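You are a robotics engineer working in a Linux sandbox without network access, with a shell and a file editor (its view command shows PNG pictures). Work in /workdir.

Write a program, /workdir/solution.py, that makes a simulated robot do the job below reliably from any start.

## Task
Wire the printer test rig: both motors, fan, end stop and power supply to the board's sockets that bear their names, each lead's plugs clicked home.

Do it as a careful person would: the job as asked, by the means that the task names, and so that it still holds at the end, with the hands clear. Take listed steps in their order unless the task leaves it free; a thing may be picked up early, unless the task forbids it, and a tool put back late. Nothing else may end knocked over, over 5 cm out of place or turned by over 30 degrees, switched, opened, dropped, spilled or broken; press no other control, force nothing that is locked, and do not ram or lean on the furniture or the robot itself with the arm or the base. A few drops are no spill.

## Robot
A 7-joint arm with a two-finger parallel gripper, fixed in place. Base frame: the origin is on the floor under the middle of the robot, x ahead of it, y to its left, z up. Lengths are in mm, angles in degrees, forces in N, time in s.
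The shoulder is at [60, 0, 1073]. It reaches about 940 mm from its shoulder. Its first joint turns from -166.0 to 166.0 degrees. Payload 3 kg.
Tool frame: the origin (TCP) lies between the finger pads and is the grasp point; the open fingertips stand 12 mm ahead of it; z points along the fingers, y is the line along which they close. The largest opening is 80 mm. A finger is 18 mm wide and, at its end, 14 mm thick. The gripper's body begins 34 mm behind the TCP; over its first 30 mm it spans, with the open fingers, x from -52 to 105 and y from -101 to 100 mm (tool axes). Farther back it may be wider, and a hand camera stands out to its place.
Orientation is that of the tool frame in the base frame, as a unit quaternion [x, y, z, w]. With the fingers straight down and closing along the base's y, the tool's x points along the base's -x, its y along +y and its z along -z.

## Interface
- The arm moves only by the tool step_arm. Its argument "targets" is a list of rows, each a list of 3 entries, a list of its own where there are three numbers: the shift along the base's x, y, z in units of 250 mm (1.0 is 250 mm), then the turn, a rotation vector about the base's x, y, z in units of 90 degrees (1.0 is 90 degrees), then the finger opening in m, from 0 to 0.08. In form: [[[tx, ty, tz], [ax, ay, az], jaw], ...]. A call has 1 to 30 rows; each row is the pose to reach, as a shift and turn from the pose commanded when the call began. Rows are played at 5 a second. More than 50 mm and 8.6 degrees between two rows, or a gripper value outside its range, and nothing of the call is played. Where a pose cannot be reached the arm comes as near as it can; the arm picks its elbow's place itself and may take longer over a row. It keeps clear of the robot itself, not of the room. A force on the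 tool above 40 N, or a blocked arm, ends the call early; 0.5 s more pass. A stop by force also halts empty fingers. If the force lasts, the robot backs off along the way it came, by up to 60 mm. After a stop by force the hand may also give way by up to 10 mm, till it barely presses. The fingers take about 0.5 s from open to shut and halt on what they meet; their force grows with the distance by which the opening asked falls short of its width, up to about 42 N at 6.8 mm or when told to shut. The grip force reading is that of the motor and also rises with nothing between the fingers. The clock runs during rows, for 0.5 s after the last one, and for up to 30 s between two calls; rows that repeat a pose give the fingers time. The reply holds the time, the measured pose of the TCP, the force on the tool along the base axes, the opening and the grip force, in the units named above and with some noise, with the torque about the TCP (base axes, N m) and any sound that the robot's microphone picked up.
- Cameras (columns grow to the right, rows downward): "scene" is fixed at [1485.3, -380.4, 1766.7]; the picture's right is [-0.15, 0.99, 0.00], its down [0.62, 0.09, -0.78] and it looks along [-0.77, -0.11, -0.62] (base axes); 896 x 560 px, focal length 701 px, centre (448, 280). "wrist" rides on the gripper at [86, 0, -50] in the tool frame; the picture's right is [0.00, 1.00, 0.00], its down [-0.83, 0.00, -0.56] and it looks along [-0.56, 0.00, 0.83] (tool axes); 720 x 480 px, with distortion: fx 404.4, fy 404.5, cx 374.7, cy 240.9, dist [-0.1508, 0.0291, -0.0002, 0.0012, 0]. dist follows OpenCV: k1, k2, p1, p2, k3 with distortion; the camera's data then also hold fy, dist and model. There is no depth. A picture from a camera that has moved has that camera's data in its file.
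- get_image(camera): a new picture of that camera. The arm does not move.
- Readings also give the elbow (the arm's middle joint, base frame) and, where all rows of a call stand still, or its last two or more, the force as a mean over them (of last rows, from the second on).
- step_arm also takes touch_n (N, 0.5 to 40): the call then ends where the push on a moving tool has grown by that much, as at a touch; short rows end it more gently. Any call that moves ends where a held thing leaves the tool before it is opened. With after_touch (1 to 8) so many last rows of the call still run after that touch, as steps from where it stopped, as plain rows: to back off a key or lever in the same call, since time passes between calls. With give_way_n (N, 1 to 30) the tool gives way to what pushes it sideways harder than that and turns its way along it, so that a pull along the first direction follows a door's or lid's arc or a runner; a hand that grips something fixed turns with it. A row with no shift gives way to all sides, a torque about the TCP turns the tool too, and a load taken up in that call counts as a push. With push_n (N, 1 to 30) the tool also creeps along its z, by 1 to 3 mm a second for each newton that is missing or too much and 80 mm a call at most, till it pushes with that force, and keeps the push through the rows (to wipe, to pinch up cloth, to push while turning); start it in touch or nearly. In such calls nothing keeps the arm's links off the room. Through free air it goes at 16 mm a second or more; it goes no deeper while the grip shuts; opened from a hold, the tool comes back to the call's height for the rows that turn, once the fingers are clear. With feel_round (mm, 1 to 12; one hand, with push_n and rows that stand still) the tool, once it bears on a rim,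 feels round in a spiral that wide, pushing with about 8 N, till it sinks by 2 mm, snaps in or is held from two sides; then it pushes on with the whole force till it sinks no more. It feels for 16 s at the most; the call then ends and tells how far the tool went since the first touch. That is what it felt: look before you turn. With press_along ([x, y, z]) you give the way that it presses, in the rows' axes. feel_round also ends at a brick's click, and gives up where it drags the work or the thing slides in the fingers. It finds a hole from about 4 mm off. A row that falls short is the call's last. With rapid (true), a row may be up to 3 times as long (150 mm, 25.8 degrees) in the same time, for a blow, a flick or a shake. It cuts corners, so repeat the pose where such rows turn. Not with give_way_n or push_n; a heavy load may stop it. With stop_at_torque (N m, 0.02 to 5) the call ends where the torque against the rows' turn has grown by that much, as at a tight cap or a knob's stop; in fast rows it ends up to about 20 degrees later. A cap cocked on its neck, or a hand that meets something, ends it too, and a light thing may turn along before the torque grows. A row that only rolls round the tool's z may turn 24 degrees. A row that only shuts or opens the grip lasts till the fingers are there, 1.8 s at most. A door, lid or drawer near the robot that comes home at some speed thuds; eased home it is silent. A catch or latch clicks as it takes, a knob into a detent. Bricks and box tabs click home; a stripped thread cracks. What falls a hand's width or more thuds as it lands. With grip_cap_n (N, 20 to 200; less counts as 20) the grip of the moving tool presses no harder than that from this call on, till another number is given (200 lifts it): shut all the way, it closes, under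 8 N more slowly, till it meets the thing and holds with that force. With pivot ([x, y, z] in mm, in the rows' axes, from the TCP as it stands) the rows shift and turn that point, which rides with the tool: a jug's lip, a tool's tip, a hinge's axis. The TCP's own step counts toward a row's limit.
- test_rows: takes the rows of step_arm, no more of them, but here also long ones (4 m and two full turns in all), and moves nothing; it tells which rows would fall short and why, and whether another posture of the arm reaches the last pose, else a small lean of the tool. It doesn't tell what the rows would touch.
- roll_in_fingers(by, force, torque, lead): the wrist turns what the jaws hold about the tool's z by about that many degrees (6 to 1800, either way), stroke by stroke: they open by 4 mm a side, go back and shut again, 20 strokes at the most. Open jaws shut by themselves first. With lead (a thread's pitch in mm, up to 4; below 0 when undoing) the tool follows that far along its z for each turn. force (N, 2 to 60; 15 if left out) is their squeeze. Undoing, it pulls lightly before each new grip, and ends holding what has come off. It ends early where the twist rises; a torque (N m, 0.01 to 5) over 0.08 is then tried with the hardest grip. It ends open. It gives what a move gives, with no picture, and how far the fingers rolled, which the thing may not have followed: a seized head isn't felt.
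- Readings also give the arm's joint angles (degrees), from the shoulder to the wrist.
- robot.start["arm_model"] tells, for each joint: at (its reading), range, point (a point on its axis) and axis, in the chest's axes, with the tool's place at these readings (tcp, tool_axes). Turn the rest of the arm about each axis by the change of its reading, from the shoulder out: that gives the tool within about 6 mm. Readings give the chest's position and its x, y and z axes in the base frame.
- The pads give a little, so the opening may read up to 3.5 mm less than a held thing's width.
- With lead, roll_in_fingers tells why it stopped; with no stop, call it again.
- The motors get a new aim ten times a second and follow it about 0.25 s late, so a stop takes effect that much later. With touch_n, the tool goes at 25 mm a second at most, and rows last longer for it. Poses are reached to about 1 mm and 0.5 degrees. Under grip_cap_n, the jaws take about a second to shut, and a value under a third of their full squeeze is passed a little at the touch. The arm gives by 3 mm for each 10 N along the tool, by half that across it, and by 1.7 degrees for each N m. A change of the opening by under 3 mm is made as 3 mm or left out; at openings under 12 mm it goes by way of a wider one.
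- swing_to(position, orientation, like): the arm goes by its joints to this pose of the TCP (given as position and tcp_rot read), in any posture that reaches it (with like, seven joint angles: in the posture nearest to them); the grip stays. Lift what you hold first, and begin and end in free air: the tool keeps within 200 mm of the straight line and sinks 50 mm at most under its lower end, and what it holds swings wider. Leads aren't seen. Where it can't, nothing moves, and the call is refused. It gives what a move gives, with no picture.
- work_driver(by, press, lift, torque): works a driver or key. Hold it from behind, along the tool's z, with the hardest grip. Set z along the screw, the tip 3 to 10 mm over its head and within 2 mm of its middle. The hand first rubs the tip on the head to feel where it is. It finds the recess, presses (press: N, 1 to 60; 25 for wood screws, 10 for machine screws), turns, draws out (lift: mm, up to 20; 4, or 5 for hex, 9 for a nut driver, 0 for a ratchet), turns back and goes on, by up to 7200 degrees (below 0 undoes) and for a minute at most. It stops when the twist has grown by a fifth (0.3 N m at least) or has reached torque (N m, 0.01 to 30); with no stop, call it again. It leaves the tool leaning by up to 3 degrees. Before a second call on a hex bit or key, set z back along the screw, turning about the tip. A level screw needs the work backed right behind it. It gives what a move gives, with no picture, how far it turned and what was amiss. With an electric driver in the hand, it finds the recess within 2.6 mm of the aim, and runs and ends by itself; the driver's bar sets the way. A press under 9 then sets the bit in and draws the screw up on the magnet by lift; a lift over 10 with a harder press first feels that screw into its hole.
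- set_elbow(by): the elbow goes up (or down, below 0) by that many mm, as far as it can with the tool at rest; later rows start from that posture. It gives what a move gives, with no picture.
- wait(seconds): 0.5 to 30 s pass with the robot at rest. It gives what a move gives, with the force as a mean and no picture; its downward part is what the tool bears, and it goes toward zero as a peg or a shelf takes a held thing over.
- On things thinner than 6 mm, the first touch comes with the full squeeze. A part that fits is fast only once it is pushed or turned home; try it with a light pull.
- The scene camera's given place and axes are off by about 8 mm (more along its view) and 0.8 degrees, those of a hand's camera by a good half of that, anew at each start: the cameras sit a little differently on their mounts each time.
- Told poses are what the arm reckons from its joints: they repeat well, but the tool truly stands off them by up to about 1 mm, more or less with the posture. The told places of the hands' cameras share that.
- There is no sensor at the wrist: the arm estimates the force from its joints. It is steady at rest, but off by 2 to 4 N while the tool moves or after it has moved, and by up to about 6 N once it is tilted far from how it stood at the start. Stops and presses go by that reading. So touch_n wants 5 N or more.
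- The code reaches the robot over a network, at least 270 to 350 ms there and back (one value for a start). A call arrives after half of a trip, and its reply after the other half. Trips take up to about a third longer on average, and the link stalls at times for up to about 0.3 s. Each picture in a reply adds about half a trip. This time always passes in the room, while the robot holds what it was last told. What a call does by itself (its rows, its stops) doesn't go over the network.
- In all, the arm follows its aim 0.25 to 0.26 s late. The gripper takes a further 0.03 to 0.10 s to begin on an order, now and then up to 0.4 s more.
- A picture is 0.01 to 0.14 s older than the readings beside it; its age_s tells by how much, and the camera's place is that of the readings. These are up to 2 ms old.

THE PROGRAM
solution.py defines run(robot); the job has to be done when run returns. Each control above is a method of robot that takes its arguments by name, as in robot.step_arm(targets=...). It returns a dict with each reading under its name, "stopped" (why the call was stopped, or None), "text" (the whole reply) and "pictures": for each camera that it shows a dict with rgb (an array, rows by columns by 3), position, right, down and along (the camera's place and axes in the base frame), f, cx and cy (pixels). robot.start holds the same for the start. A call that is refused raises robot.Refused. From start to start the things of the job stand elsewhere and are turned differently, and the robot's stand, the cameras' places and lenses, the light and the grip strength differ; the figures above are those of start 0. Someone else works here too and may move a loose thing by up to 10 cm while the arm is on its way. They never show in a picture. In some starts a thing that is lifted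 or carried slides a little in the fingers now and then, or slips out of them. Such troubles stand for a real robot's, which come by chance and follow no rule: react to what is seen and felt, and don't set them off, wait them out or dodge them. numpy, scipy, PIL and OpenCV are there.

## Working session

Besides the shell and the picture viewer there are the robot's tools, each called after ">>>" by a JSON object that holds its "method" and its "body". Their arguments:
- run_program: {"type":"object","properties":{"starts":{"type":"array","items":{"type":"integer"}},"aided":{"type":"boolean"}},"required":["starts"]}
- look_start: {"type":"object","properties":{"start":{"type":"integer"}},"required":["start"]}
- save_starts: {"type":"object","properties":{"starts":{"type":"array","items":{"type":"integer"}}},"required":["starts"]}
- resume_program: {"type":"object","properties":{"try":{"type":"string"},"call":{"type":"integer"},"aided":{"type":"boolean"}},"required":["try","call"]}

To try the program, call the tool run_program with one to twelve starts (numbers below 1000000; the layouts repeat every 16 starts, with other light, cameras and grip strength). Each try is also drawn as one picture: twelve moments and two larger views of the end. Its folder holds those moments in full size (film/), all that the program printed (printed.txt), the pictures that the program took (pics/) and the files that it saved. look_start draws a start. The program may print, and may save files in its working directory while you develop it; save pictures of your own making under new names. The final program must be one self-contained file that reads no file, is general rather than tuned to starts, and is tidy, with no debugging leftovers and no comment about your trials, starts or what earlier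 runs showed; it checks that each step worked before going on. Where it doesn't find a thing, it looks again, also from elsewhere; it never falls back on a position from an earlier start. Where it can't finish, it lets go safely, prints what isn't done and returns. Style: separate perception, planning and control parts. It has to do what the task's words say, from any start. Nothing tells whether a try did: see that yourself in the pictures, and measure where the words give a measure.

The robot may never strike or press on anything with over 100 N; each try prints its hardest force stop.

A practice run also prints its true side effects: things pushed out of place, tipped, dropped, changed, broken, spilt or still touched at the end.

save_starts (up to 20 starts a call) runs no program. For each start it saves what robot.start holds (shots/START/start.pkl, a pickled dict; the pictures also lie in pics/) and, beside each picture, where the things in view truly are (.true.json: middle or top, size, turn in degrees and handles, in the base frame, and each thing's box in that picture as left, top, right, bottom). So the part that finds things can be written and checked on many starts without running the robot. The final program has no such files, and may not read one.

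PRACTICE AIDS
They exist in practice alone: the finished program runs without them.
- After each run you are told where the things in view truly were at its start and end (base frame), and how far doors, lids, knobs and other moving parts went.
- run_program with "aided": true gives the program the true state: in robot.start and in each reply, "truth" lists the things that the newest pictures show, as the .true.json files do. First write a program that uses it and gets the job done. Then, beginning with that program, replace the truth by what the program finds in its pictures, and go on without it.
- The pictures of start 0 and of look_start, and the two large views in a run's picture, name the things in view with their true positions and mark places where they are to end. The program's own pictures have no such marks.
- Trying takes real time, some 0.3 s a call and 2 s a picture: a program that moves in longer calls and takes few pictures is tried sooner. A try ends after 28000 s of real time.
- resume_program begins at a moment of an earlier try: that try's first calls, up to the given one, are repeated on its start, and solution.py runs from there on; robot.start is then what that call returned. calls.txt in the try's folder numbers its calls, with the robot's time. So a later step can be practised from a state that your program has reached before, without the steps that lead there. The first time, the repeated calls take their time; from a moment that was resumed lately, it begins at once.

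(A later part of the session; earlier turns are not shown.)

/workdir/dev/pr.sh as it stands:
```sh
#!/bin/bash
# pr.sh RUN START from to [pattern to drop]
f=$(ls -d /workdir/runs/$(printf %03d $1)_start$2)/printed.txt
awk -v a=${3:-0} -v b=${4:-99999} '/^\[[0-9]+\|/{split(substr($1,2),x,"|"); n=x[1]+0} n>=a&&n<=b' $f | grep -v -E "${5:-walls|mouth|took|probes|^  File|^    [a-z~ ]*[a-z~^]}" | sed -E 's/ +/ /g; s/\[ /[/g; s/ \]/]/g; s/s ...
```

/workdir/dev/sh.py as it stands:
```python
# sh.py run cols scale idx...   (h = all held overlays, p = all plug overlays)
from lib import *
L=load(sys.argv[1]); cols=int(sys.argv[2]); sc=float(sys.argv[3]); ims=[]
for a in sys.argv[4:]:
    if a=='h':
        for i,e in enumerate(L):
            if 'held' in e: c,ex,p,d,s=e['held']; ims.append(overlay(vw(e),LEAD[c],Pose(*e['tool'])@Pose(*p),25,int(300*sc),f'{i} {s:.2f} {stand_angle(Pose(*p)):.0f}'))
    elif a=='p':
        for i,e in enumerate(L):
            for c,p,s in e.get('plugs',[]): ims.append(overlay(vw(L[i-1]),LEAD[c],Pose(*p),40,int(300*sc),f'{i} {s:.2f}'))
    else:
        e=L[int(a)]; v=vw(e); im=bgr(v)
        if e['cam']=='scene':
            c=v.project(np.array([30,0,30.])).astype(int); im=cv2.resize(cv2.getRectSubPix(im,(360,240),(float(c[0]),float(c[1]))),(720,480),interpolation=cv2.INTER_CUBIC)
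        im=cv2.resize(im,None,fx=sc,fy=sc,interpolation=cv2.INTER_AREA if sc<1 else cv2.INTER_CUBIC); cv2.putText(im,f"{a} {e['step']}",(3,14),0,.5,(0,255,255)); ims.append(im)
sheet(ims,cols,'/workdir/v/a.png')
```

```bash
cd /workdir; dev/pr.sh 56 144 0 1200 | grep -vE "^ (swing|push|#[0-9]+ hanging)" | cut -c1-150 | head -230; cd dev; python3 sh.py 056.141 3 0.7 51 52 53 54 55 47
```

```text
[0|0] find_rig green 
 rig [499.9 -365.7 880.1] -45.06 mount [-0.1 1.4 10.8] [-0.16, -0.0, 0.21] [0.9900000095367432, 1.0, 1.0099999904632568]
[10|15] pick green board Y MOTOR
 #7 plug [-39.9 317.9 5.5] dir 147 dip -3 roll 3 sc 0.95 err [-0.7 0.2 0.3] 3
 #7 plug [-13.7 358.5 4.8] dir 147 dip -3 roll 2 sc 0.94 err [0. -0.3 -0.4] 3
 grasp [-33.4 -0. 0.] [-37.4 316.3 13.] open 29 w 16.0 cost 2.2 others 331
 crossing 85 [39.6 262.8 2.5]
 grasp [-32.8 -0. 0.] [-11.2 356.9 13.] open 29 w 16.0 cost 2.1 others 549
 crossing 168 [52.3 259.7 2.5]
Y motor lead: the plug is not in the hand
[26|40] pick green board Y MOTOR
 #11 plug [-39.9 317.9 5.1] dir 146 dip 0 roll 0 sc 0.93 err [-0.7 0.1 -0.1] 1
 #11 plug [-10.6 361.3 4.7] dir 143 dip -1 roll 4 sc 0.92 err [0.3 -0.2 -0.5] 1
 grasp [-34.3 -0. 0.] [-37.4 316.2 13.] open 28 w 16.0 cost 1.6 others 241
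 grasp [-57. -0. 0.] [-8.2 359.5 13.] open 35 w 16.0 cost 4.6 others 355
 #13 held [4.5 11.9] 113 sc 0.65 w 15 exp [3.2 7.9] 90 true [3.3 12.2] [110, 70]
 [40] [-37.1 316.5 20.7] F [-1.9 1.6 0.] w 15.1 30.4 STOP6 the force on the tool cha
Y motor lead: the plug has slid in the fingers
[48|72] pick green board Y MOTOR
 #16 plug [-41.7 319.5 5.3] dir 145 dip -1 roll 1 sc 0.93 err [-0.3 -0.4 -0.8] 1
 #16 plug [-10.7 361.8 4.9] dir 144 dip 0 roll 3 sc 0.92 err [-0.4 -0.4 -0.3] 0
 grasp [-54.6 -0. 0.] [-39.2 317.7 13.] open 35 w 16.0 cost 4.6 others 272
 grasp [-16. -0. 0.] [-8.2 360.1 13.] open 35 w 16.0 cost 4.4 others 379
 #18 held [2.7 8.5] 97 sc 0.58 w 15 exp [2.3 7.8] 91 true [1.7 7.5] [91, 89]
[61|90] stand_up green board Y MOTOR
 wall ([83.0, -28.0, 60.0], 48, 5.2, 21)
 #20 held [-5.4 10.1] 17 sc 0.54@17 0.30@97 w 15 exp [-4.7 9.8] 15 true [-5.6 9.6] [26, 16]
[80|135] insert green board Y MOTOR
 #22 held [-5. 9.9] 16 sc 0.57 w 15 exp [-5.4 10.1] 17 true [-6.6 10.] [18, 16]
[95|160] pick green Y MOTOR
 #25 plug [97.1 132.8 46.7] dir 97 dip 0 roll 15 sc 0.92 err [-1.4 -0.3 -0.5] 3
 grasp [-83.2 -0. 0.] [97.4 129.8 54.] open 33 w 16.0 cost 3.1 others 158
 #27 held [4.7 6.9] 88 sc 0.68 w 15 exp [3.9 7.9] 88 true [4.8 7.2] [88, 92]
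[108|178] stand_up green Y MOTOR
 wall ([83.0, -28.0, 60.0], 42, 5.4, 18)
 #28 held [-2.5 9.2] 27 sc 0.65@27 0.63@27 w 15 exp [-1.1 9.] 19 true [-3.3 8.8] [26, 24]
[123|204] insert green Y MOTOR
 #29 held [-2.3 9.2] 26 sc 0.70 w 15 exp [-2.5 9.2] 27 true [-3.5 10.2] [27, 25]
[142|243] pick blue X MOTOR
 posture [-145. -52. 67. 101. 48. 101. -33.] -> [-42. -6. -1. 105. -0. 81. 2.]
 #32 none; truth [array([2.6, -437.3, 5.2]), array([-9.3, -483.2, 5.2])]
 #35 plug [1.8 -437.5 5.3] dir 165 dip -2 roll 3 sc 0.89 err [-0.8 -0.2 0.1] 2
 #35 plug [-10.8 -483.7 6.3] dir 165 dip -3 roll 11 sc 0.89 err [-1.5 -0.4 1.1] 3
 grasp [-14.9 -0. 0.] [4.7 -438.3 13.] open 29 w 16.0 cost 1.9 others 242
 grasp [-15.5 -10. 0.] [-6.5 -484.8 14.3] open 32 w 16.0 cost 2.7 others 108
 #37 held [2.9 7.] 90 sc 0.65 w 15 exp [2.8 7.6] 91 true [1.6 7.2] [90, 90]
[163|275] stand_up blue X MOTOR
 wall ([56.0, 164.0, 41.0], 42, 5.7, 17)
 #39 held [-4.4 12.4] 35 sc 0.71@35 0.70@35 w 15 exp [-2.3 8.4] 23 true [-4.5 12.7] [34, 24]
[181|320] insert blue X MOTOR
 #41 held [-4.6 12.6] 36 sc 0.70 w 15 exp [-4.4 12.4] 35 true [-5.8 13.] [36, 34]
[196|344] pick blue board X MOTOR
 #44 plug [99.3 116.2 48.6] dir 110 dip -2 roll 86 sc 0.93 err [-0.6 0.1 -0.6] 28
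 grasp [-69.6 -10. 0.] [100.7 112.3 55.4] open 24 w 11.0 cost 6.0 others 130
 #46 held [4.8 7.4] 83 sc 0.54 w 10 exp [3.1 8.9] 82 true [4.8 8.] [83, 77]
[209|362] stand_up blue board X MOTOR
 wall ([63.0, -94.0, 24.0], 42, 6.0, 17)
 #47 held [-4.3 12.4] 28 sc 0.58@28 0.58@28 w 10 exp [-1.9 8.9] 15 true [-4.4 12.3] [21, 21]
[223|387] insert blue board X MOTOR
 #48 held [-4.3 12.7] 29 sc 0.60 w 10 exp [-4.3 12.4] 28 true [-4.6 12.3] [28, 28]
 #49 held [-8.2 12.9] 14 sc 0.72 w 10 exp [-4.3 12.7] 29 true [-6.7 11.7] [41, 42]
[245|434] insert blue board X MOTOR
 #50 held [-7.2 12.] 12 sc 0.71 w 10 exp [-8.2 12.9] 14 true [-6.2 10.5] [14, 14]
[263|469] pick red board FAN
 #53 none; truth [array([-9.5, 200.1, 10.4]), array([13.1, 202.5, 8.2])]
 #56 plug [-9. 200.4 10.] dir -111 dip 13 roll 85 sc 0.96 err [0.6 0.3 -0.4] 90
 #56 plug [10.8 202.7 8.] dir -87 dip -4 roll 68 sc 0.83 err [-2.3 0.1 -0.2] 29
 grasp [68.9 -0. 0.] [-7.9 203.1 16.9] open 25 w 11.0 cost 13.7 others 1107
 grasp [92.5 -10. 8.] [12.1 207.6 18.4] open 28 w 11.0 cost 16.0 others 947
 [279] [-9. 201.9 28.1] F [-0.2 -0.2 0.7] w 25.1 0.1 STOP4 the force on the tool cha
fan lead: something is in the way of the fingers
[283|509] pick red board FAN
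 #60 plug [10.8 203.1 8.4] dir -91 dip -2 roll 79 sc 0.74 err [-2.2 0.5 0.2] 25
 #60 plug [-9. 200.6 11.1] dir -108 dip 15 roll 73 sc 0.72 err [0.6 0.5 0.7] 86
 grasp [89.1 -10. 0.] [10.9 207.2 14.5] open 27 w 11.0 cost 14.6 others 1087
 grasp [82. -10. 8.] [-7. 204.3 18.] open 26 w 11.0 cost 15.2 others 1156
 [293] [11.1 209.4 27.] F [0.8 0.8 0.7] w 25.9 0.1 STOP5 the force on the tool cha
fan lead: something is in the way of the fingers
[297|537] pick red board FAN
 #64 plug [-12.6 196.9 9.9] dir -111 dip 7 roll 88 sc 0.94 err [0.5 0.4 -0.5] 92
 #64 plug [11.5 202.8 7.8] dir -93 dip -4 roll 86 sc 0.83 err [-1.6 0.3 -0.4] 24
 grasp [69.1 -20. 0.] [-10.7 201.7 16.2] open 24 w 11.0 cost 14.2 others 1288
 grasp [87.2 -30. 0.] [11.9 210.6 15.9] open 24 w 11.0 cost 14.6 others 1174
 [307] [-12.5 201.1 30.4] F [-0.7 -0.4 1.5] w 24.0 0.0 STOP4 the force on the tool cha
fan lead: something is in the way of the fingers
[311|567] pinch_cord red 
 #71 plug [-12.6 197. 9.8] dir -110 dip 10 roll 87 sc 0.93 err [0.5 0.5 -0.6] 90
 #71 plug [13.9 202.7 7.9] dir -91 dip -3 roll 86 sc 0.85 err [-2. 0.1 -0.3] 24
 pinch 9 20299 (array([5.1, 308.5, 41.8]), array([82.5, -0. , 0.]))
[326|595] lay_out red 
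[334|619] pick red board FAN
 #74 plug [-53.7 282.6 5.9] dir -176 dip -4 roll 1 sc 0.98 err [-0.5 -0.1 0.7] 4
 #74 plug [-40.1 257.5 5.8] dir -138 dip -3 roll 2 sc 0.97 err [-0.9 0. 0.6] 3
 grasp [3.9 -10. 0.] [-49.2 282.9 14.3] open 28 w 16.0 cost 10.1 others 863
 grasp [41.7 -0. 0.] [-37.9 259.5 13.] open 29 w 16.0 cost 10.1 others 971
 [344] [-38.2 258.1 22.9] F [-0.8 -1.1 2.2] w 28.5 0.0 STOP4 the force on the tool cha
fan lead: something is in the way of the fingers
[348|641] pick red board FAN
 #78 plug [-39.6 257.3 4.7] dir -137 dip -1 roll 3 sc 0.92 err [-0.4 -0.2 -0.5] 1
 #78 plug [-54.4 284.3 5.4] dir -176 dip 0 roll 3 sc 0.92 err [-0.4 -0.5 0.2] 0
 grasp [72.8 -0. 0.] [-37.4 259.4 13.] open 38 w 16.0 cost 12.0 others 1014
 grasp [3.9 -0. 0.] [-51.4 284.5 13.] open 29 w 16.0 cost 9.6 others 1004
 [358] [-37. 260.5 23.] F [-1.6 2.5 1.4] w 38.5 0.0 STOP5 the force on the tool cha
fan lead: something is in the way of the fingers
[362|664] pick red board FAN
 #82 plug [-40.7 257.8 5.3] dir -136 dip -1 roll 3 sc 0.93 err [-0.1 0.2 0.1] 1
 #82 plug [-55.9 285.1 5.8] dir -176 dip 0 roll 2 sc 0.93 err [-0.6 0.3 0.6] 0
 grasp [23.5 -0. 0.] [-38.6 259.8 13.] open 35 w 16.0 cost 12.5 others 1021
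 grasp [4.3 -0. 0.] [-53. 285.3 13.] open 29 w 16.0 cost 9.6 others 963
 [372] [-39.5 260.1 22.9] F [0.2 -0.5 2.2] w 34.5 0.1 STOP5 the force on the tool cha
fan lead: something is in the way of the fingers
[376|689] pick red board FAN
 #86 plug [-40.6 257.7 5.2] dir -136 dip 0 roll 3 sc 0.93 err [-0. 0.2 -0.] 1
 #86 plug [-55.9 286.4 5.9] dir -175 dip 0 roll 2 sc 0.93 err [-0.6 0.2 0.7] 1
 grasp [74.2 -0. 0.] [-38.5 259.8 13.] open 38 w 16.0 cost 11.9 others 980
 grasp [-25.2 -0. 0.] [-52.9 286.7 13.] open 32 w 16.0 cost 8.9 others 959
fan lead: the fingers did not close squarely on the plug
[391|714] pinch_cord red 
 #93 plug [-39.7 257.5 5.2] dir -134 dip 0 roll 2 sc 0.93 err [-0.5 -0.1 0.] 1
 #93 plug [-55.7 286.2 5.7] dir -175 dip -1 roll 1 sc 0.93 err [-0.3 -0. 0.5] 1
 pinch 30 48159 (array([38.4, 281.8, 30.5]), array([27.9, -0. , 0.]))
fan lead: the fingers missed the cord
[410|746] pick red board FAN
 #96 plug [-55.5 286.4 5.7] dir -175 dip -1 roll 2 sc 0.93 err [-0.2 0.2 0.5] 1
 #96 plug [-39.7 257.6 5.4] dir -135 dip -1 roll 1 sc 0.93 err [-0.5 0. 0.2] 1
 grasp [-25.4 -0. 0.] [-52.5 286.6 13.] open 32 w 16.0 cost 8.9 others 982
 grasp [55.3 -10. 0.] [-36.6 261. 14.3] open 31 w 16.0 cost 11.5 others 1007
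 [420] [-36.9 260.7 24.3] F [0.7 1.1 2.4] w 31.0 0.1 STOP4 the force on the tool cha
fan lead: something is in the way of the fingers
[424|770] pick red board FAN
 #100 plug [-56.1 286.3 6.1] dir -175 dip -1 roll 3 sc 0.93 err [-0.7 0.1 0.9] 1
 #100 plug [-40.2 257.5 5.6] dir -135 dip -2 roll 7 sc 0.92 err [-1. -0.1 0.4] 2
 grasp [5. -0. 0.] [-53.1 286.6 13.] open 29 w 16.0 cost 9.7 others 1104
 grasp [35. -20. 0.] [-35.1 261.7 15.5] open 32 w 16.0 cost 14.3 others 1033
 [434] [-52. 287.2 23.] F [-1.3 1.8 -1.3] w 28.9 0.0 STOP5 the force on the tool cha
fan lead: something is in the way of the fingers
 [436] [-52. 287. 23.2] F [-2.4 2.1 1.2] w 34.2 0.1 STOP1 the force on the tool pas
[438|793] pick red board FAN
 #104 plug [-40.1 258.2 5.7] dir -135 dip -2 roll 8 sc 0.92 err [-0.2 -0.1 0.5] 2
 #104 plug [-55.8 286.4 6.3] dir -175 dip 0 roll 3 sc 0.92 err [-0.5 0.2 1.1] 1
 grasp [35. -20. 0.] [-35.1 262.3 15.5] open 32 w 16.0 cost 14.2 others 1061
 grasp [4.9 -20. 0.] [-49.5 287. 15.5] open 29 w 16.0 cost 12.2 others 1115
 [448] [-34.7 262.9 25.4] F [-0.2 1.6 1.4] w 31.9 0.1 STOP4 the force on the tool cha
fan lead: something is in the way of the fingers
[452|816] pinch_cord red 
 #111 plug [-40.1 258.2 5.8] dir -135 dip -1 roll 4 sc 0.93 err [-0.2 -0.1 0.6] 1
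 #111 plug [-55.7 287.2 6.3] dir -176 dip -1 roll 1 sc 0.93 err [-0.4 -0.5 1.1] 1
 pinch 42 49809 (array([27.6, 303.2, 12.]), array([15.8, -0. , 0.]))
[467|844] lay_out red 
[475|865] pick red board FAN
 #114 plug [-3.1 255.2 5.9] dir -156 dip -1 roll 1 sc 0.96 err [-1.5 -0.1 0.7] 1
 #114 plug [3.2 274.8 6.1] dir -172 dip 0 roll 5 sc 0.80 err [-0.9 -0.2 0.9] 0
 grasp [23.9 -0. 0.] [-0.4 256.4 13.] open 28 w 16.0 cost 9.8 others 733
 grasp [7.9 -0. 0.] [6.1 275.2 13.] open 30 w 16.0 cost 9.7 others 833
 [485] [0.2 256.8 23.2] F [-2.8 1.2 1.9] w 28.1 0.0 STOP4 the force on the tool cha
fan lead: something is in the way of the fingers
[489|892] pick red board FAN
 #118 plug [-3.2 255. 6.] dir -156 dip 0 roll 2 sc 0.94 err [-0.9 0.4 0.7] 0
 #118 plug [2.5 276.8 6.5] dir -173 dip 1 roll 0 sc 0.83 err [-0.9 -0.3 1.3] 1
 grasp [3.8 -0. 0.] [-0.4 256.3 13.] open 35 w 16.0 cost 12.3 others 873
 grasp [6.8 -0. 0.] [5.4 277.1 13.2] open 28 w 16.0 cost 9.5 others 1005
 [499] [0.1 256.5 23.1] F [-0.9 1.7 1.5] w 34.9 0.1 STOP5 the force on the tool cha
fan lead: something is in the way of the fingers
[503|921] pick red board FAN
 #122 plug [-3.5 255.2 6.1] dir -157 dip -1 roll 3 sc 0.95 err [-1.2 0.6 0.9] 1
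 #122 plug [4.1 277.8 6.6] dir -172 dip 1 roll 3 sc 0.84 err [-1.4 -0. 1.4] 1
 grasp [43.5 -0. 0.] [-0.8 256.4 13.] open 35 w 16.0 cost 12.5 others 957
 grasp [7.9 -20. 0.] [10.3 278.6 15.6] open 29 w 16.0 cost 11.8 others 1023
 [513] [-1. 256.2 19.6] F [-2.3 0.1 0.9] w 34.9 0.1 STOP6 the force on the tool cha
fan lead: something is in the way of the fingers
[517|948] pick red board FAN
 #126 plug [-3.4 255.2 6.3] dir -156 dip -1 roll 2 sc 0.95 err [-1.1 0.6 1.1] 1
 #126 plug [5.1 278.8 6.8] dir -170 dip 1 roll 4 sc 0.86 err [-1.8 -0.5 1.6] 1
 grasp [23.8 -20. 0.] [2.4 257.7 15.5] open 29 w 16.0 cost 12.3 others 979
 grasp [9.8 -20. 0.] [11.2 279.8 15.6] open 29 w 16.0 cost 11.5 others 1058
 [527] [2.9 258.1 25.6] F [-1.1 1.8 2.4] w 28.9 0.0 STOP4 the force on the tool cha
fan lead: something is in the way of the fingers
[531|972] pinch_cord red 
 #133 plug [-3.1 255.2 5.5] dir -156 dip 0 roll 2 sc 0.93 err [-0.8 0.5 0.3] 0
 #133 plug [5. 281.8 5.8] dir -171 dip 1 roll 4 sc 0.92 err [-0.5 -0.2 0.6] 1
 pinch 45 12435 (array([58.6, 292.6, 12.]), array([17.1, -0. , 0.]))
[546|998] lay_out red 
[554|1020] pick red board FAN
 #136 plug [22.9 261.7 5.9] dir -169 dip 2 roll 2 sc 0.95 err [-0.2 0.2 0.7] 3
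 #136 plug [44.7 277.5 7.3] dir -170 dip 1 roll 5 sc 0.74 err [-1.8 -0.3 1.] 2
 grasp [21.3 -0. 0.] [25.9 262.3 13.] open 31 w 16.0 cost 12.4 others 693
 grasp [10.1 -0. 0.] [47.7 278.1 13.6] open 30 w 16.0 cost 5.7 others 808
 [565] [48.5 279.5 16.1] F [-2.7 2.5 3.] w 15.1 29.9 thud
 #138 held [2.7 8.6] 87 sc 0.65 w 15 exp [4. 8.7] 88 true [1.5 9.3] [87, 93]
[567|1040] stand_up red board FAN
 wall ([56.0, 164.0, 41.0], 42, 6.0, 18)
 #139 held [-3.7 10.] 19 sc 0.72@19 0.46@67 w 15 exp [-4.1 10.] 15 true [-4.7 10.1] [23, 19]
[582|1074] insert red board FAN
 #141 held [-3.3 9.8] 19 sc 0.80 w 15 exp [-3.7 10.] 19 true [-5. 10.8] [20, 18]
[597|1098] pick red FAN
 #144 plug [50.2 122.8 47.4] dir 78 dip 3 roll 8 sc 0.93 err [-1. -2. 0.2] 174
 grasp [-71.7 -0. 0.] [49.6 119.9 54.3] open 38 w 16.0 cost 8.0 others 176
fan lead: the fingers did not close squarely on the plug
[612|1123] pick red FAN
 #148 plug [48.1 122. 46.6] dir 82 dip -2 roll 15 sc 0.92 err [-1.6 -1.4 0.4] 178
 grasp [-67.6 -0. 0.] [47.7 119. 54.] open 39 w 16.0 cost 13.9 others 208
fan lead: the fingers did not close squarely on the plug
[627|1150] pick red FAN
 #152 plug [47.1 121.7 46.5] dir 86 dip -6 roll 16 sc 0.92 err [-0.5 -1.1 0.3] 173
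 grasp [-73.8 -20. -0.] [47.9 115.1 56.5] open 36 w 16.0 cost 11.6 others 180
 #154 held [2.4 12.5] 70 sc 0.30 w 15 exp [2.4 12.5] 70 true [9.3 13.5] [67, 73]
[640|1174] stand_up red FAN
 wall ([63.0, -94.0, 24.0], 42, 6.0, 13)
fan lead: the plug is not in the hand
[651|1198] put_down red 
 [652] [64.3 -101.8 85.5] F [-1.8 1.4 -3.8] w 0.0 23.5 STOP1 the held thing left the t
fan lead: while putting it down, STOP1 the held thing left the t
[656|1204] unplug red board FAN
 [661] [-4.1 -0.4 67.5] F [-1.7 -1. -3.] w 15.3 29.8 pop
 #155 held [-2.9 9.8] 19 sc 0.57 w 15 exp [-1.2 8.6] 21 true [-2.1 8.1] [24, 18]
[665|1231] insert red FAN
 #157 held [0.3 7.1] 19 sc 0.63 w 15 exp [-2.9 9.8] 19 true [-2.4 8.1] [19, 17]
[680|1255] pick yellow board POWER
 #160 none; truth [array([99.3, -238.4, 5.2]), array([90.2, -285.8, 5.2])]
 #163 plug [99.1 -238.9 4.6] dir 169 dip 0 roll 5 sc 0.91 err [-0.2 -0.4 -0.6] 0
 #163 plug [89.3 -285.9 5.3] dir 169 dip -1 roll 1 sc 0.89 err [-0.9 -0.1 0.1] 1
 grasp [-11.3 -0. 0.] [102. -239.5 13.] open 30 w 16.0 cost 1.7 others 175
 grasp [-20.6 -0. 0.] [92.2 -286.4 13.] open 31 w 16.0 cost 7.0 others 435
 #165 held [3.9 6.2] 92 sc 0.73 w 15 exp [2.8 8.4] 89 true [2.3 6.2] [92, 88]
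[699|1286] put_down yellow 
[710|1314] pick white board END STOP
 #169 plug [-17.8 -323.5 6.7] dir -151 dip 0 roll 1 sc 0.92 err [-1.2 -0.4 1.5] 0
 #169 plug [5.5 -365.4 6.5] dir -149 dip 1 roll 7 sc 0.91 err [-1.3 -0.7 1.3] 2
 grasp [29.4 -0. 0.] [-15.2 -322. 13.] open 28 w 16.0 cost 1.5 others 444
 grasp [30.5 -0. 0.] [8.1 -363.9 13.3] open 30 w 16.0 cost 1.9 others 375
```

View /workdir/v/a.png

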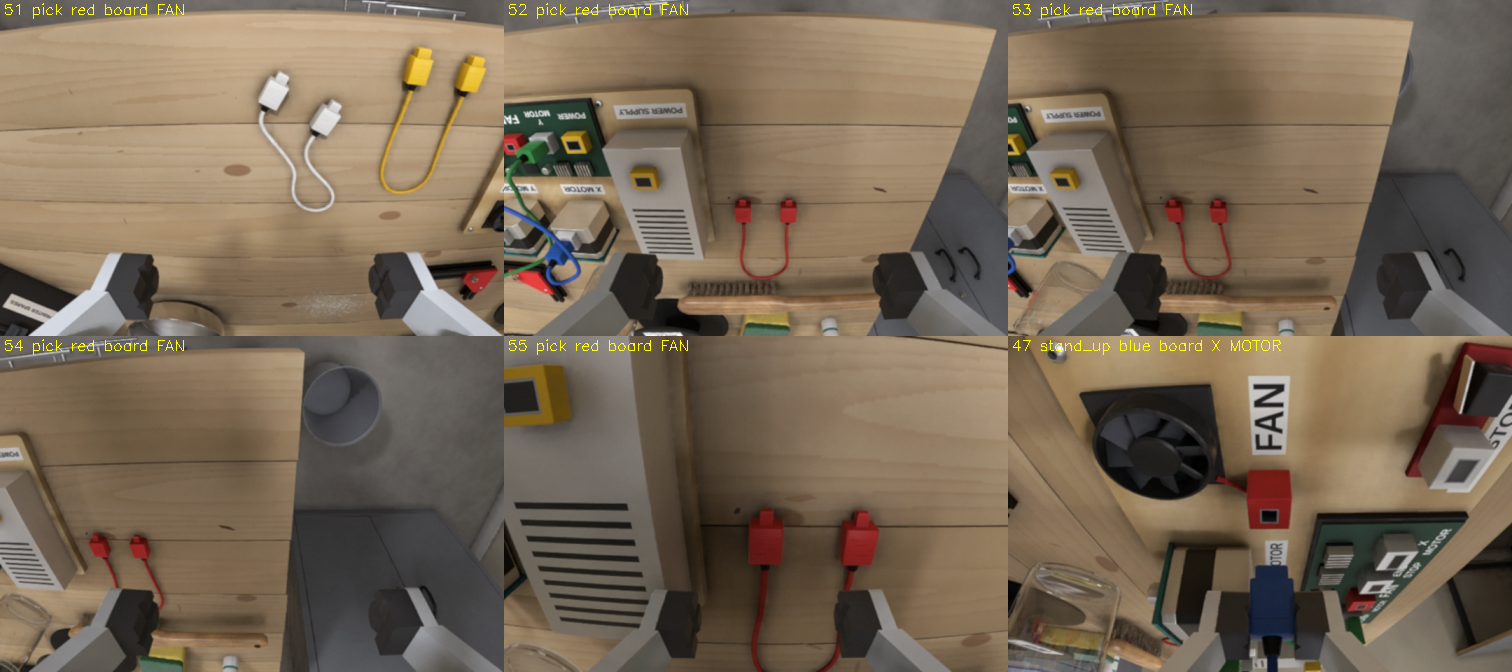

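```bash
cd /workdir; dev/pr.sh 56 144 710 1300 | grep -vE "^ (swing|#[0-9]+ hanging)" | cut -c1-150 | head -130; cd dev; python3 sh.py 056.144 3 0.7 8 38 55 73 113 135
```

```text
[710|1314] pick white board END STOP
 #169 plug [-17.8 -323.5 6.7] dir -151 dip 0 roll 1 sc 0.92 err [-1.2 -0.4 1.5] 0
 #169 plug [5.5 -365.4 6.5] dir -149 dip 1 roll 7 sc 0.91 err [-1.3 -0.7 1.3] 2
 grasp [29.4 -0. 0.] [-15.2 -322. 13.] open 28 w 16.0 cost 1.5 others 444
 grasp [30.5 -0. 0.] [8.1 -363.9 13.3] open 30 w 16.0 cost 1.9 others 375
 #171 held [3.6 5.6] 92 sc 0.56 w 15 exp [2.8 6.1] 89 true [1.6 6.7] [90, 90]
[723|1335] stand_up white board END STOP
 wall ([-1.0, -118.0, 24.0], 42, 5.4, 20)
 #173 held [-2.6 7.1] 25 sc 0.51@25 0.30@92 w 15 exp [-2. 7.1] 15 true [-5.3 8.8] [26, 16]
[743|1380] insert white board END STOP
 #175 held [-1.8 6.] 19 sc 0.42@19 0.45@18 0.44@18 0.30@90 w 15 exp [-2.6 7.1] 25 true [-5.6 8.8] [26, 24]
 push 6.8/8 5.7/10 5.6/12 5.3/14 1.4/9 1.3/11 True grip 30.6
[758|1407] pick white END STOP
 #178 plug [62.4 -210.6 11.3] dir -88 dip 26 roll 3 sc 0.90 err [-1.8 -0.2 0.9] 1
 grasp [102. -0. 0.] [62.3 -207.9 18.9] open 31 w 16.0 cost 3.5 others 917
 #180 held [5.9 7.6] 63 sc 0.62 w 15 exp [2.7 8.1] 64 true [4.8 8.4] [62, 118]
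[771|1431] stand_up white END STOP
 wall ([-1.0, -118.0, 24.0], 41, 6.0, 13)
 #181 held [1.4 8.1] 23 sc 0.61@23 0.57@24 w 15 exp [1.1 9.2] 15 true [-0.3 9.6] [22, 20]
[782|1449] insert white END STOP
 #182 held [0.3 9.5] 28 sc 0.61 w 15 exp [1.4 8.1] 23 true [-0.9 9.6] [24, 22]
 push 5.2/4 5.1/11 3.6/12 3.1/10 1.6/13 -0.1/8 -0.1/10 True grip 30.6
[799|1483] pick yellow board POWER
 #185 plug [-16.4 260.4 7.4] dir -130 dip 14 roll 7 sc 0.91 err [-0.5 0.7 -1.] 2
 #185 plug [135.3 308.1 4.9] dir -33 dip -1 roll 11 sc 0.88 err [-0.8 0.3 -0.3] 2
 grasp [50.4 -0. 0.] [-14.5 262.7 14.4] open 30 w 16.0 cost 1.9 others 108
 grasp [146.5 -0. 0.] [132.8 309.8 13.] open 32 w 16.0 cost 3.6 others 35
 #187 held [2.9 6.3] 74 sc 0.64 w 15 exp [2.1 7.2] 75 true [2.5 7.] [74, 106]
[812|1503] stand_up yellow board POWER
 wall ([56.0, 164.0, 41.0], 36, 5.8, 15)
 #188 held [-3.6 8.2] 25 sc 0.58@25 0.59@25 w 15 exp [-1.7 7.3] 15 true [-3.6 7.1] [21, 21]
[826|1533] insert yellow board POWER
 #190 held [-2.4 7.5] 26 sc 0.73 w 15 exp [-3.6 8.2] 25 true [-3.8 7.9] [26, 24]
 push 6.8/6 6.7/12 6.7/14 7.0/15 6.9/19 7.1/14 6.9/21 6.7/14 6.8/18 3.0/15 0.4/10 0.4/9 True grip 30.1
[848|1572] pick yellow POWER SUPPLY
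 #193 plug [85. 208.2 9.5] dir 109 dip 22 roll 0 sc 0.91 err [-1.3 -1.5 -0.9] 134
 grasp [-70.8 -0. 0.] [85.9 205.6 16.9] open 28 w 16.0 cost 1.5 others 10
 #195 held [6.4 7.1] 68 sc 0.78 w 15 exp [3.9 7.9] 66 true [5.8 7.6] [113, 67]
[861|1589] stand_up yellow POWER SUPPLY
 wall ([56.0, 164.0, 41.0], 42, 6.0, 13)
 #196 held [-0.5 13.8] 32 sc 0.73@32 0.71@33 w 15 exp [1.8 8.8] 19 true [-1.3 14.7] [17, 33]
[872|1611] stand_up yellow POWER SUPPLY
 wall ([56.0, 164.0, 41.0], 30, 6.0, 4)
 #197 held [-2.7 15.4] 20 sc 0.74@20 0.73@20 w 15 exp [-2.6 14.2] 19 true [-3. 14.7] [20, 30]
[878|1620] insert yellow POWER SUPPLY
 #198 held [-2.8 15.6] 25 sc 0.60 w 15 exp [-2.7 15.4] 20 true [-3.5 14.9] [19, 21]
 push 6.0/3 5.3/7 4.1/10 3.1/12 -0.1/10 -0.1/10 True grip 30.8
[897|1660] check yellow 
[903|1667] pick red board FAN
 #204 plug [57.6 -190.4 8.1] dir -169 dip 1 roll 48 sc 0.93 err [-0.7 -0.2 -1.1] 1
 grasp [11. -0. 16.] [61.2 -193.1 20.1] open 26 w 11.0 cost 13.9 others 100
 #206 held [3.4 13.4] 90 sc 0.71 w 10 exp [2.8 14.4] 89 true [2.5 14.1] [91, 89]
[916|1688] stand_up red board FAN
 wall None
 wall None
fan lead: the plug can not be stood up as it is held
[917|1691] put_down red 
 [920] [75.6 -227.8 24.] F [-1.1 0.1 1.2] w 9.8 30.0 STOP6 the force on the tool cha
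[924|1705] pick red board FAN
 #209 plug [90.3 -230.9 5.4] dir -107 dip 0 roll 4 sc 0.93 err [-1.7 -0. -0.8] 0
 grasp [73.4 -0. 0.] [91.1 -228. 13.] open 29 w 16.0 cost 1.6 others 114
 #211 held [4.2 7.] 92 sc 0.68 w 15 exp [3.2 7.9] 89 true [3.3 7.8] [91, 89]
[937|1726] stand_up red board FAN
 wall None
 wall None
fan lead: the plug can not be stood up as it is held
[938|1729] put_down red 
[944|1737] pick red board FAN
 #214 plug [75.7 -228.8 5.3] dir -114 dip 2 roll 5 sc 0.93 err [-0.7 0.6 -1.] 3
 grasp [56.2 -0. 0.] [76.9 -226.1 13.] open 32 w 16.0 cost 2.4 others 110
 #216 held [5. 8.3] 93 sc 0.63 w 15 exp [2.8 7.8] 88 true [3.7 9.2] [92, 88]
[957|1759] stand_up red board FAN
 wall None
 wall None
fan lead: the plug can not be stood up as it is held
[958|1762] put_down red 
[965|1774] unplug red FAN
 [970] [58.8 -103.7 66.2] F [-2. -1. -2.] w 15.3 30.1 pop
 #217 held [0.2 7.2] 16 sc 0.75 w 15 exp [-1.4 8.9] 17 true [-2.2 8.6] [20, 14]
 [972] [49.4 146.8 384.8] F [0.3 -0.2 -0.6] w 15.3 30.2 pop
[974|1801] insert red board FAN
 #219 held [-0.1 7.6] 19 sc 0.83 w 15 exp [0.2 7.2] 16 true [-2.3 8.4] [17, 13]
 push 6.1/6 5.7/9 4.3/11 4.1/13 0.7/8 0.7/9 True grip 29.9
[989|1826] check red 
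[989|1826] shed red 
 state END STOP empty
end stop lead: it has come out of END STOP
[1006|1860] pick red FAN
 #225 plug [54.2 110.1 49.8] dir 97 dip -2 roll 79 sc 0.80 err [0.1 -0.9 0.6] 110
 grasp [-93.2 -10. 0.] [54.5 106.1 55.9] open 28 w 11.0 cost 8.8 others 389
fan lead: no plug can be gripped where it lies
[1016|1875] unplug red board FAN
 [1021] [-4.5 0.4 67.1] F [-1.5 0.4 -1.3] w 15.3 30.5 pop
 #226 held [0.4 7.] 17 sc 0.68 w 15 exp [-1.9 8.8] 21 true [-1.9 8.6] [26, 16]
[1025|1900] insert red FAN
 #228 held [0.5 7.] 17 sc 0.65 w 15 exp [0.4 7.] 17 true [-2.6 8.2] [18, 16]
 push 6.8/6 6.0/10 4.8/11 4.3/12 3.7/14 0.8/10 0.8/11 True grip 29.5
[1041|1926] pick red board FAN
 #231 plug [48.8 -218.8 5.9] dir -134 dip 6 roll 5 sc 0.93 err [-0.2 0.1 -1.3] 3
 grasp [45.9 -0. 0.] [50.9 -216.7 13.] open 30 w 16.0 cost 1.7 others 329
 #233 held [2.2 5.9] 96 sc 0.52 w 15 exp [3.7 6.5] 82 true [3.1 6.8] [84, 96]
[1054|1945] stand_up red board FAN
 wall ([-1.0, -118.0, 24.0], 42, 4.2, 21)
 #234 held [-2.9 7.7] 20 sc 0.66@20 0.30@96 w 15 exp [-3.3 6.7] 15 true [-3.9 8.4] [22, 20]
[1068|1968] insert red board FAN
 #235 held [-3.1 7.8] 20 sc 0.75 w 15 exp [-2.9 7.7] 20 true [-4.3 8.4] [20, 20]
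 push 5.6/5 4.6/9 4.2/11 3.5/12 -0.0/11 -0.0/12 True grip 29.7
[1084|2000] pick white END STOP
 #238 plug [48.8 -181.8 11.3] dir -42 dip 22 roll 85 sc 0.90 err [-2.2 -0.3 -0.1] 79
 grasp [138.4 -0. 0.] [46.7 -179.9 22.] open 25 w 11.0 cost 5.6 others 18
 #240 held [3.5 10.] 67 sc 0.30 w 10 exp [3.5 10.] 67 true [3.8 12.1] [13, -13]
[1097|2026] stand_up white END STOP
 wall ([-1.0, -118.0, 24.0], 42, 6.0, 14)
 #241 held [-3.3 14.] 32 sc 0.43@32 0.30@67 0.44@30 0.44@32 0.44@105 w 10 exp [-2.7 10.8] 15 true [-5.8 15.3] [21, 21]
[1108|2044] stand_up white END STOP
 wall ([-1.0, -118.0, 24.0], 28, 6.0, 5)
 #242 held [-3.5 13.9] 30 sc 0.48@30 0.48@30 0.49@22 0.49@30 0.38@101 w 10 exp [-5.9 13.7] 15 true [-6.2 15.1] [21, 21]
[1115|2055] stand_up white END STOP
 wall ([-1.0, -118.0, 24.0], 27, 6.0, 4)
 #243 held [-3.5 13.9] 30 sc 0.54@30 0.53@31 w 10 exp [-5.9 13.5] 15 true [-6.7 15.] [23, 23]
[1120|2064] insert white END STOP
 #244 held [-4.5 14.3] 29 sc 0.53 w 10 exp [-3.5 13.9] 30 true [-7.1 14.7] [30, 30]
 push 6.1/4 5.6/10 5.2/14 5.2/14 2.9/8 4.3/15 0.5/12 0.7/15 1.2/18 -2.3/14 False grip 29.7
 #245 held [-8.4 11.2] -3 sc 0.62 w 10 exp [-4.5 14.3] 29 true [-10.3 12.] [34, 34]
[1137|2095] insert white END STOP
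 #246 held [-7.8 10.9] -3 sc 0.60 w 10 exp [-8.4 11.2] -3 true [-9.4 12.2] [-3, -3]
 push 7.2/7 5.4/10 5.3/11 4.7/15 1.3/8 1.3/10 True grip 30.0
[1153|2125] check yellow 
All ten plugs have clicked home.
cpu 274 
```

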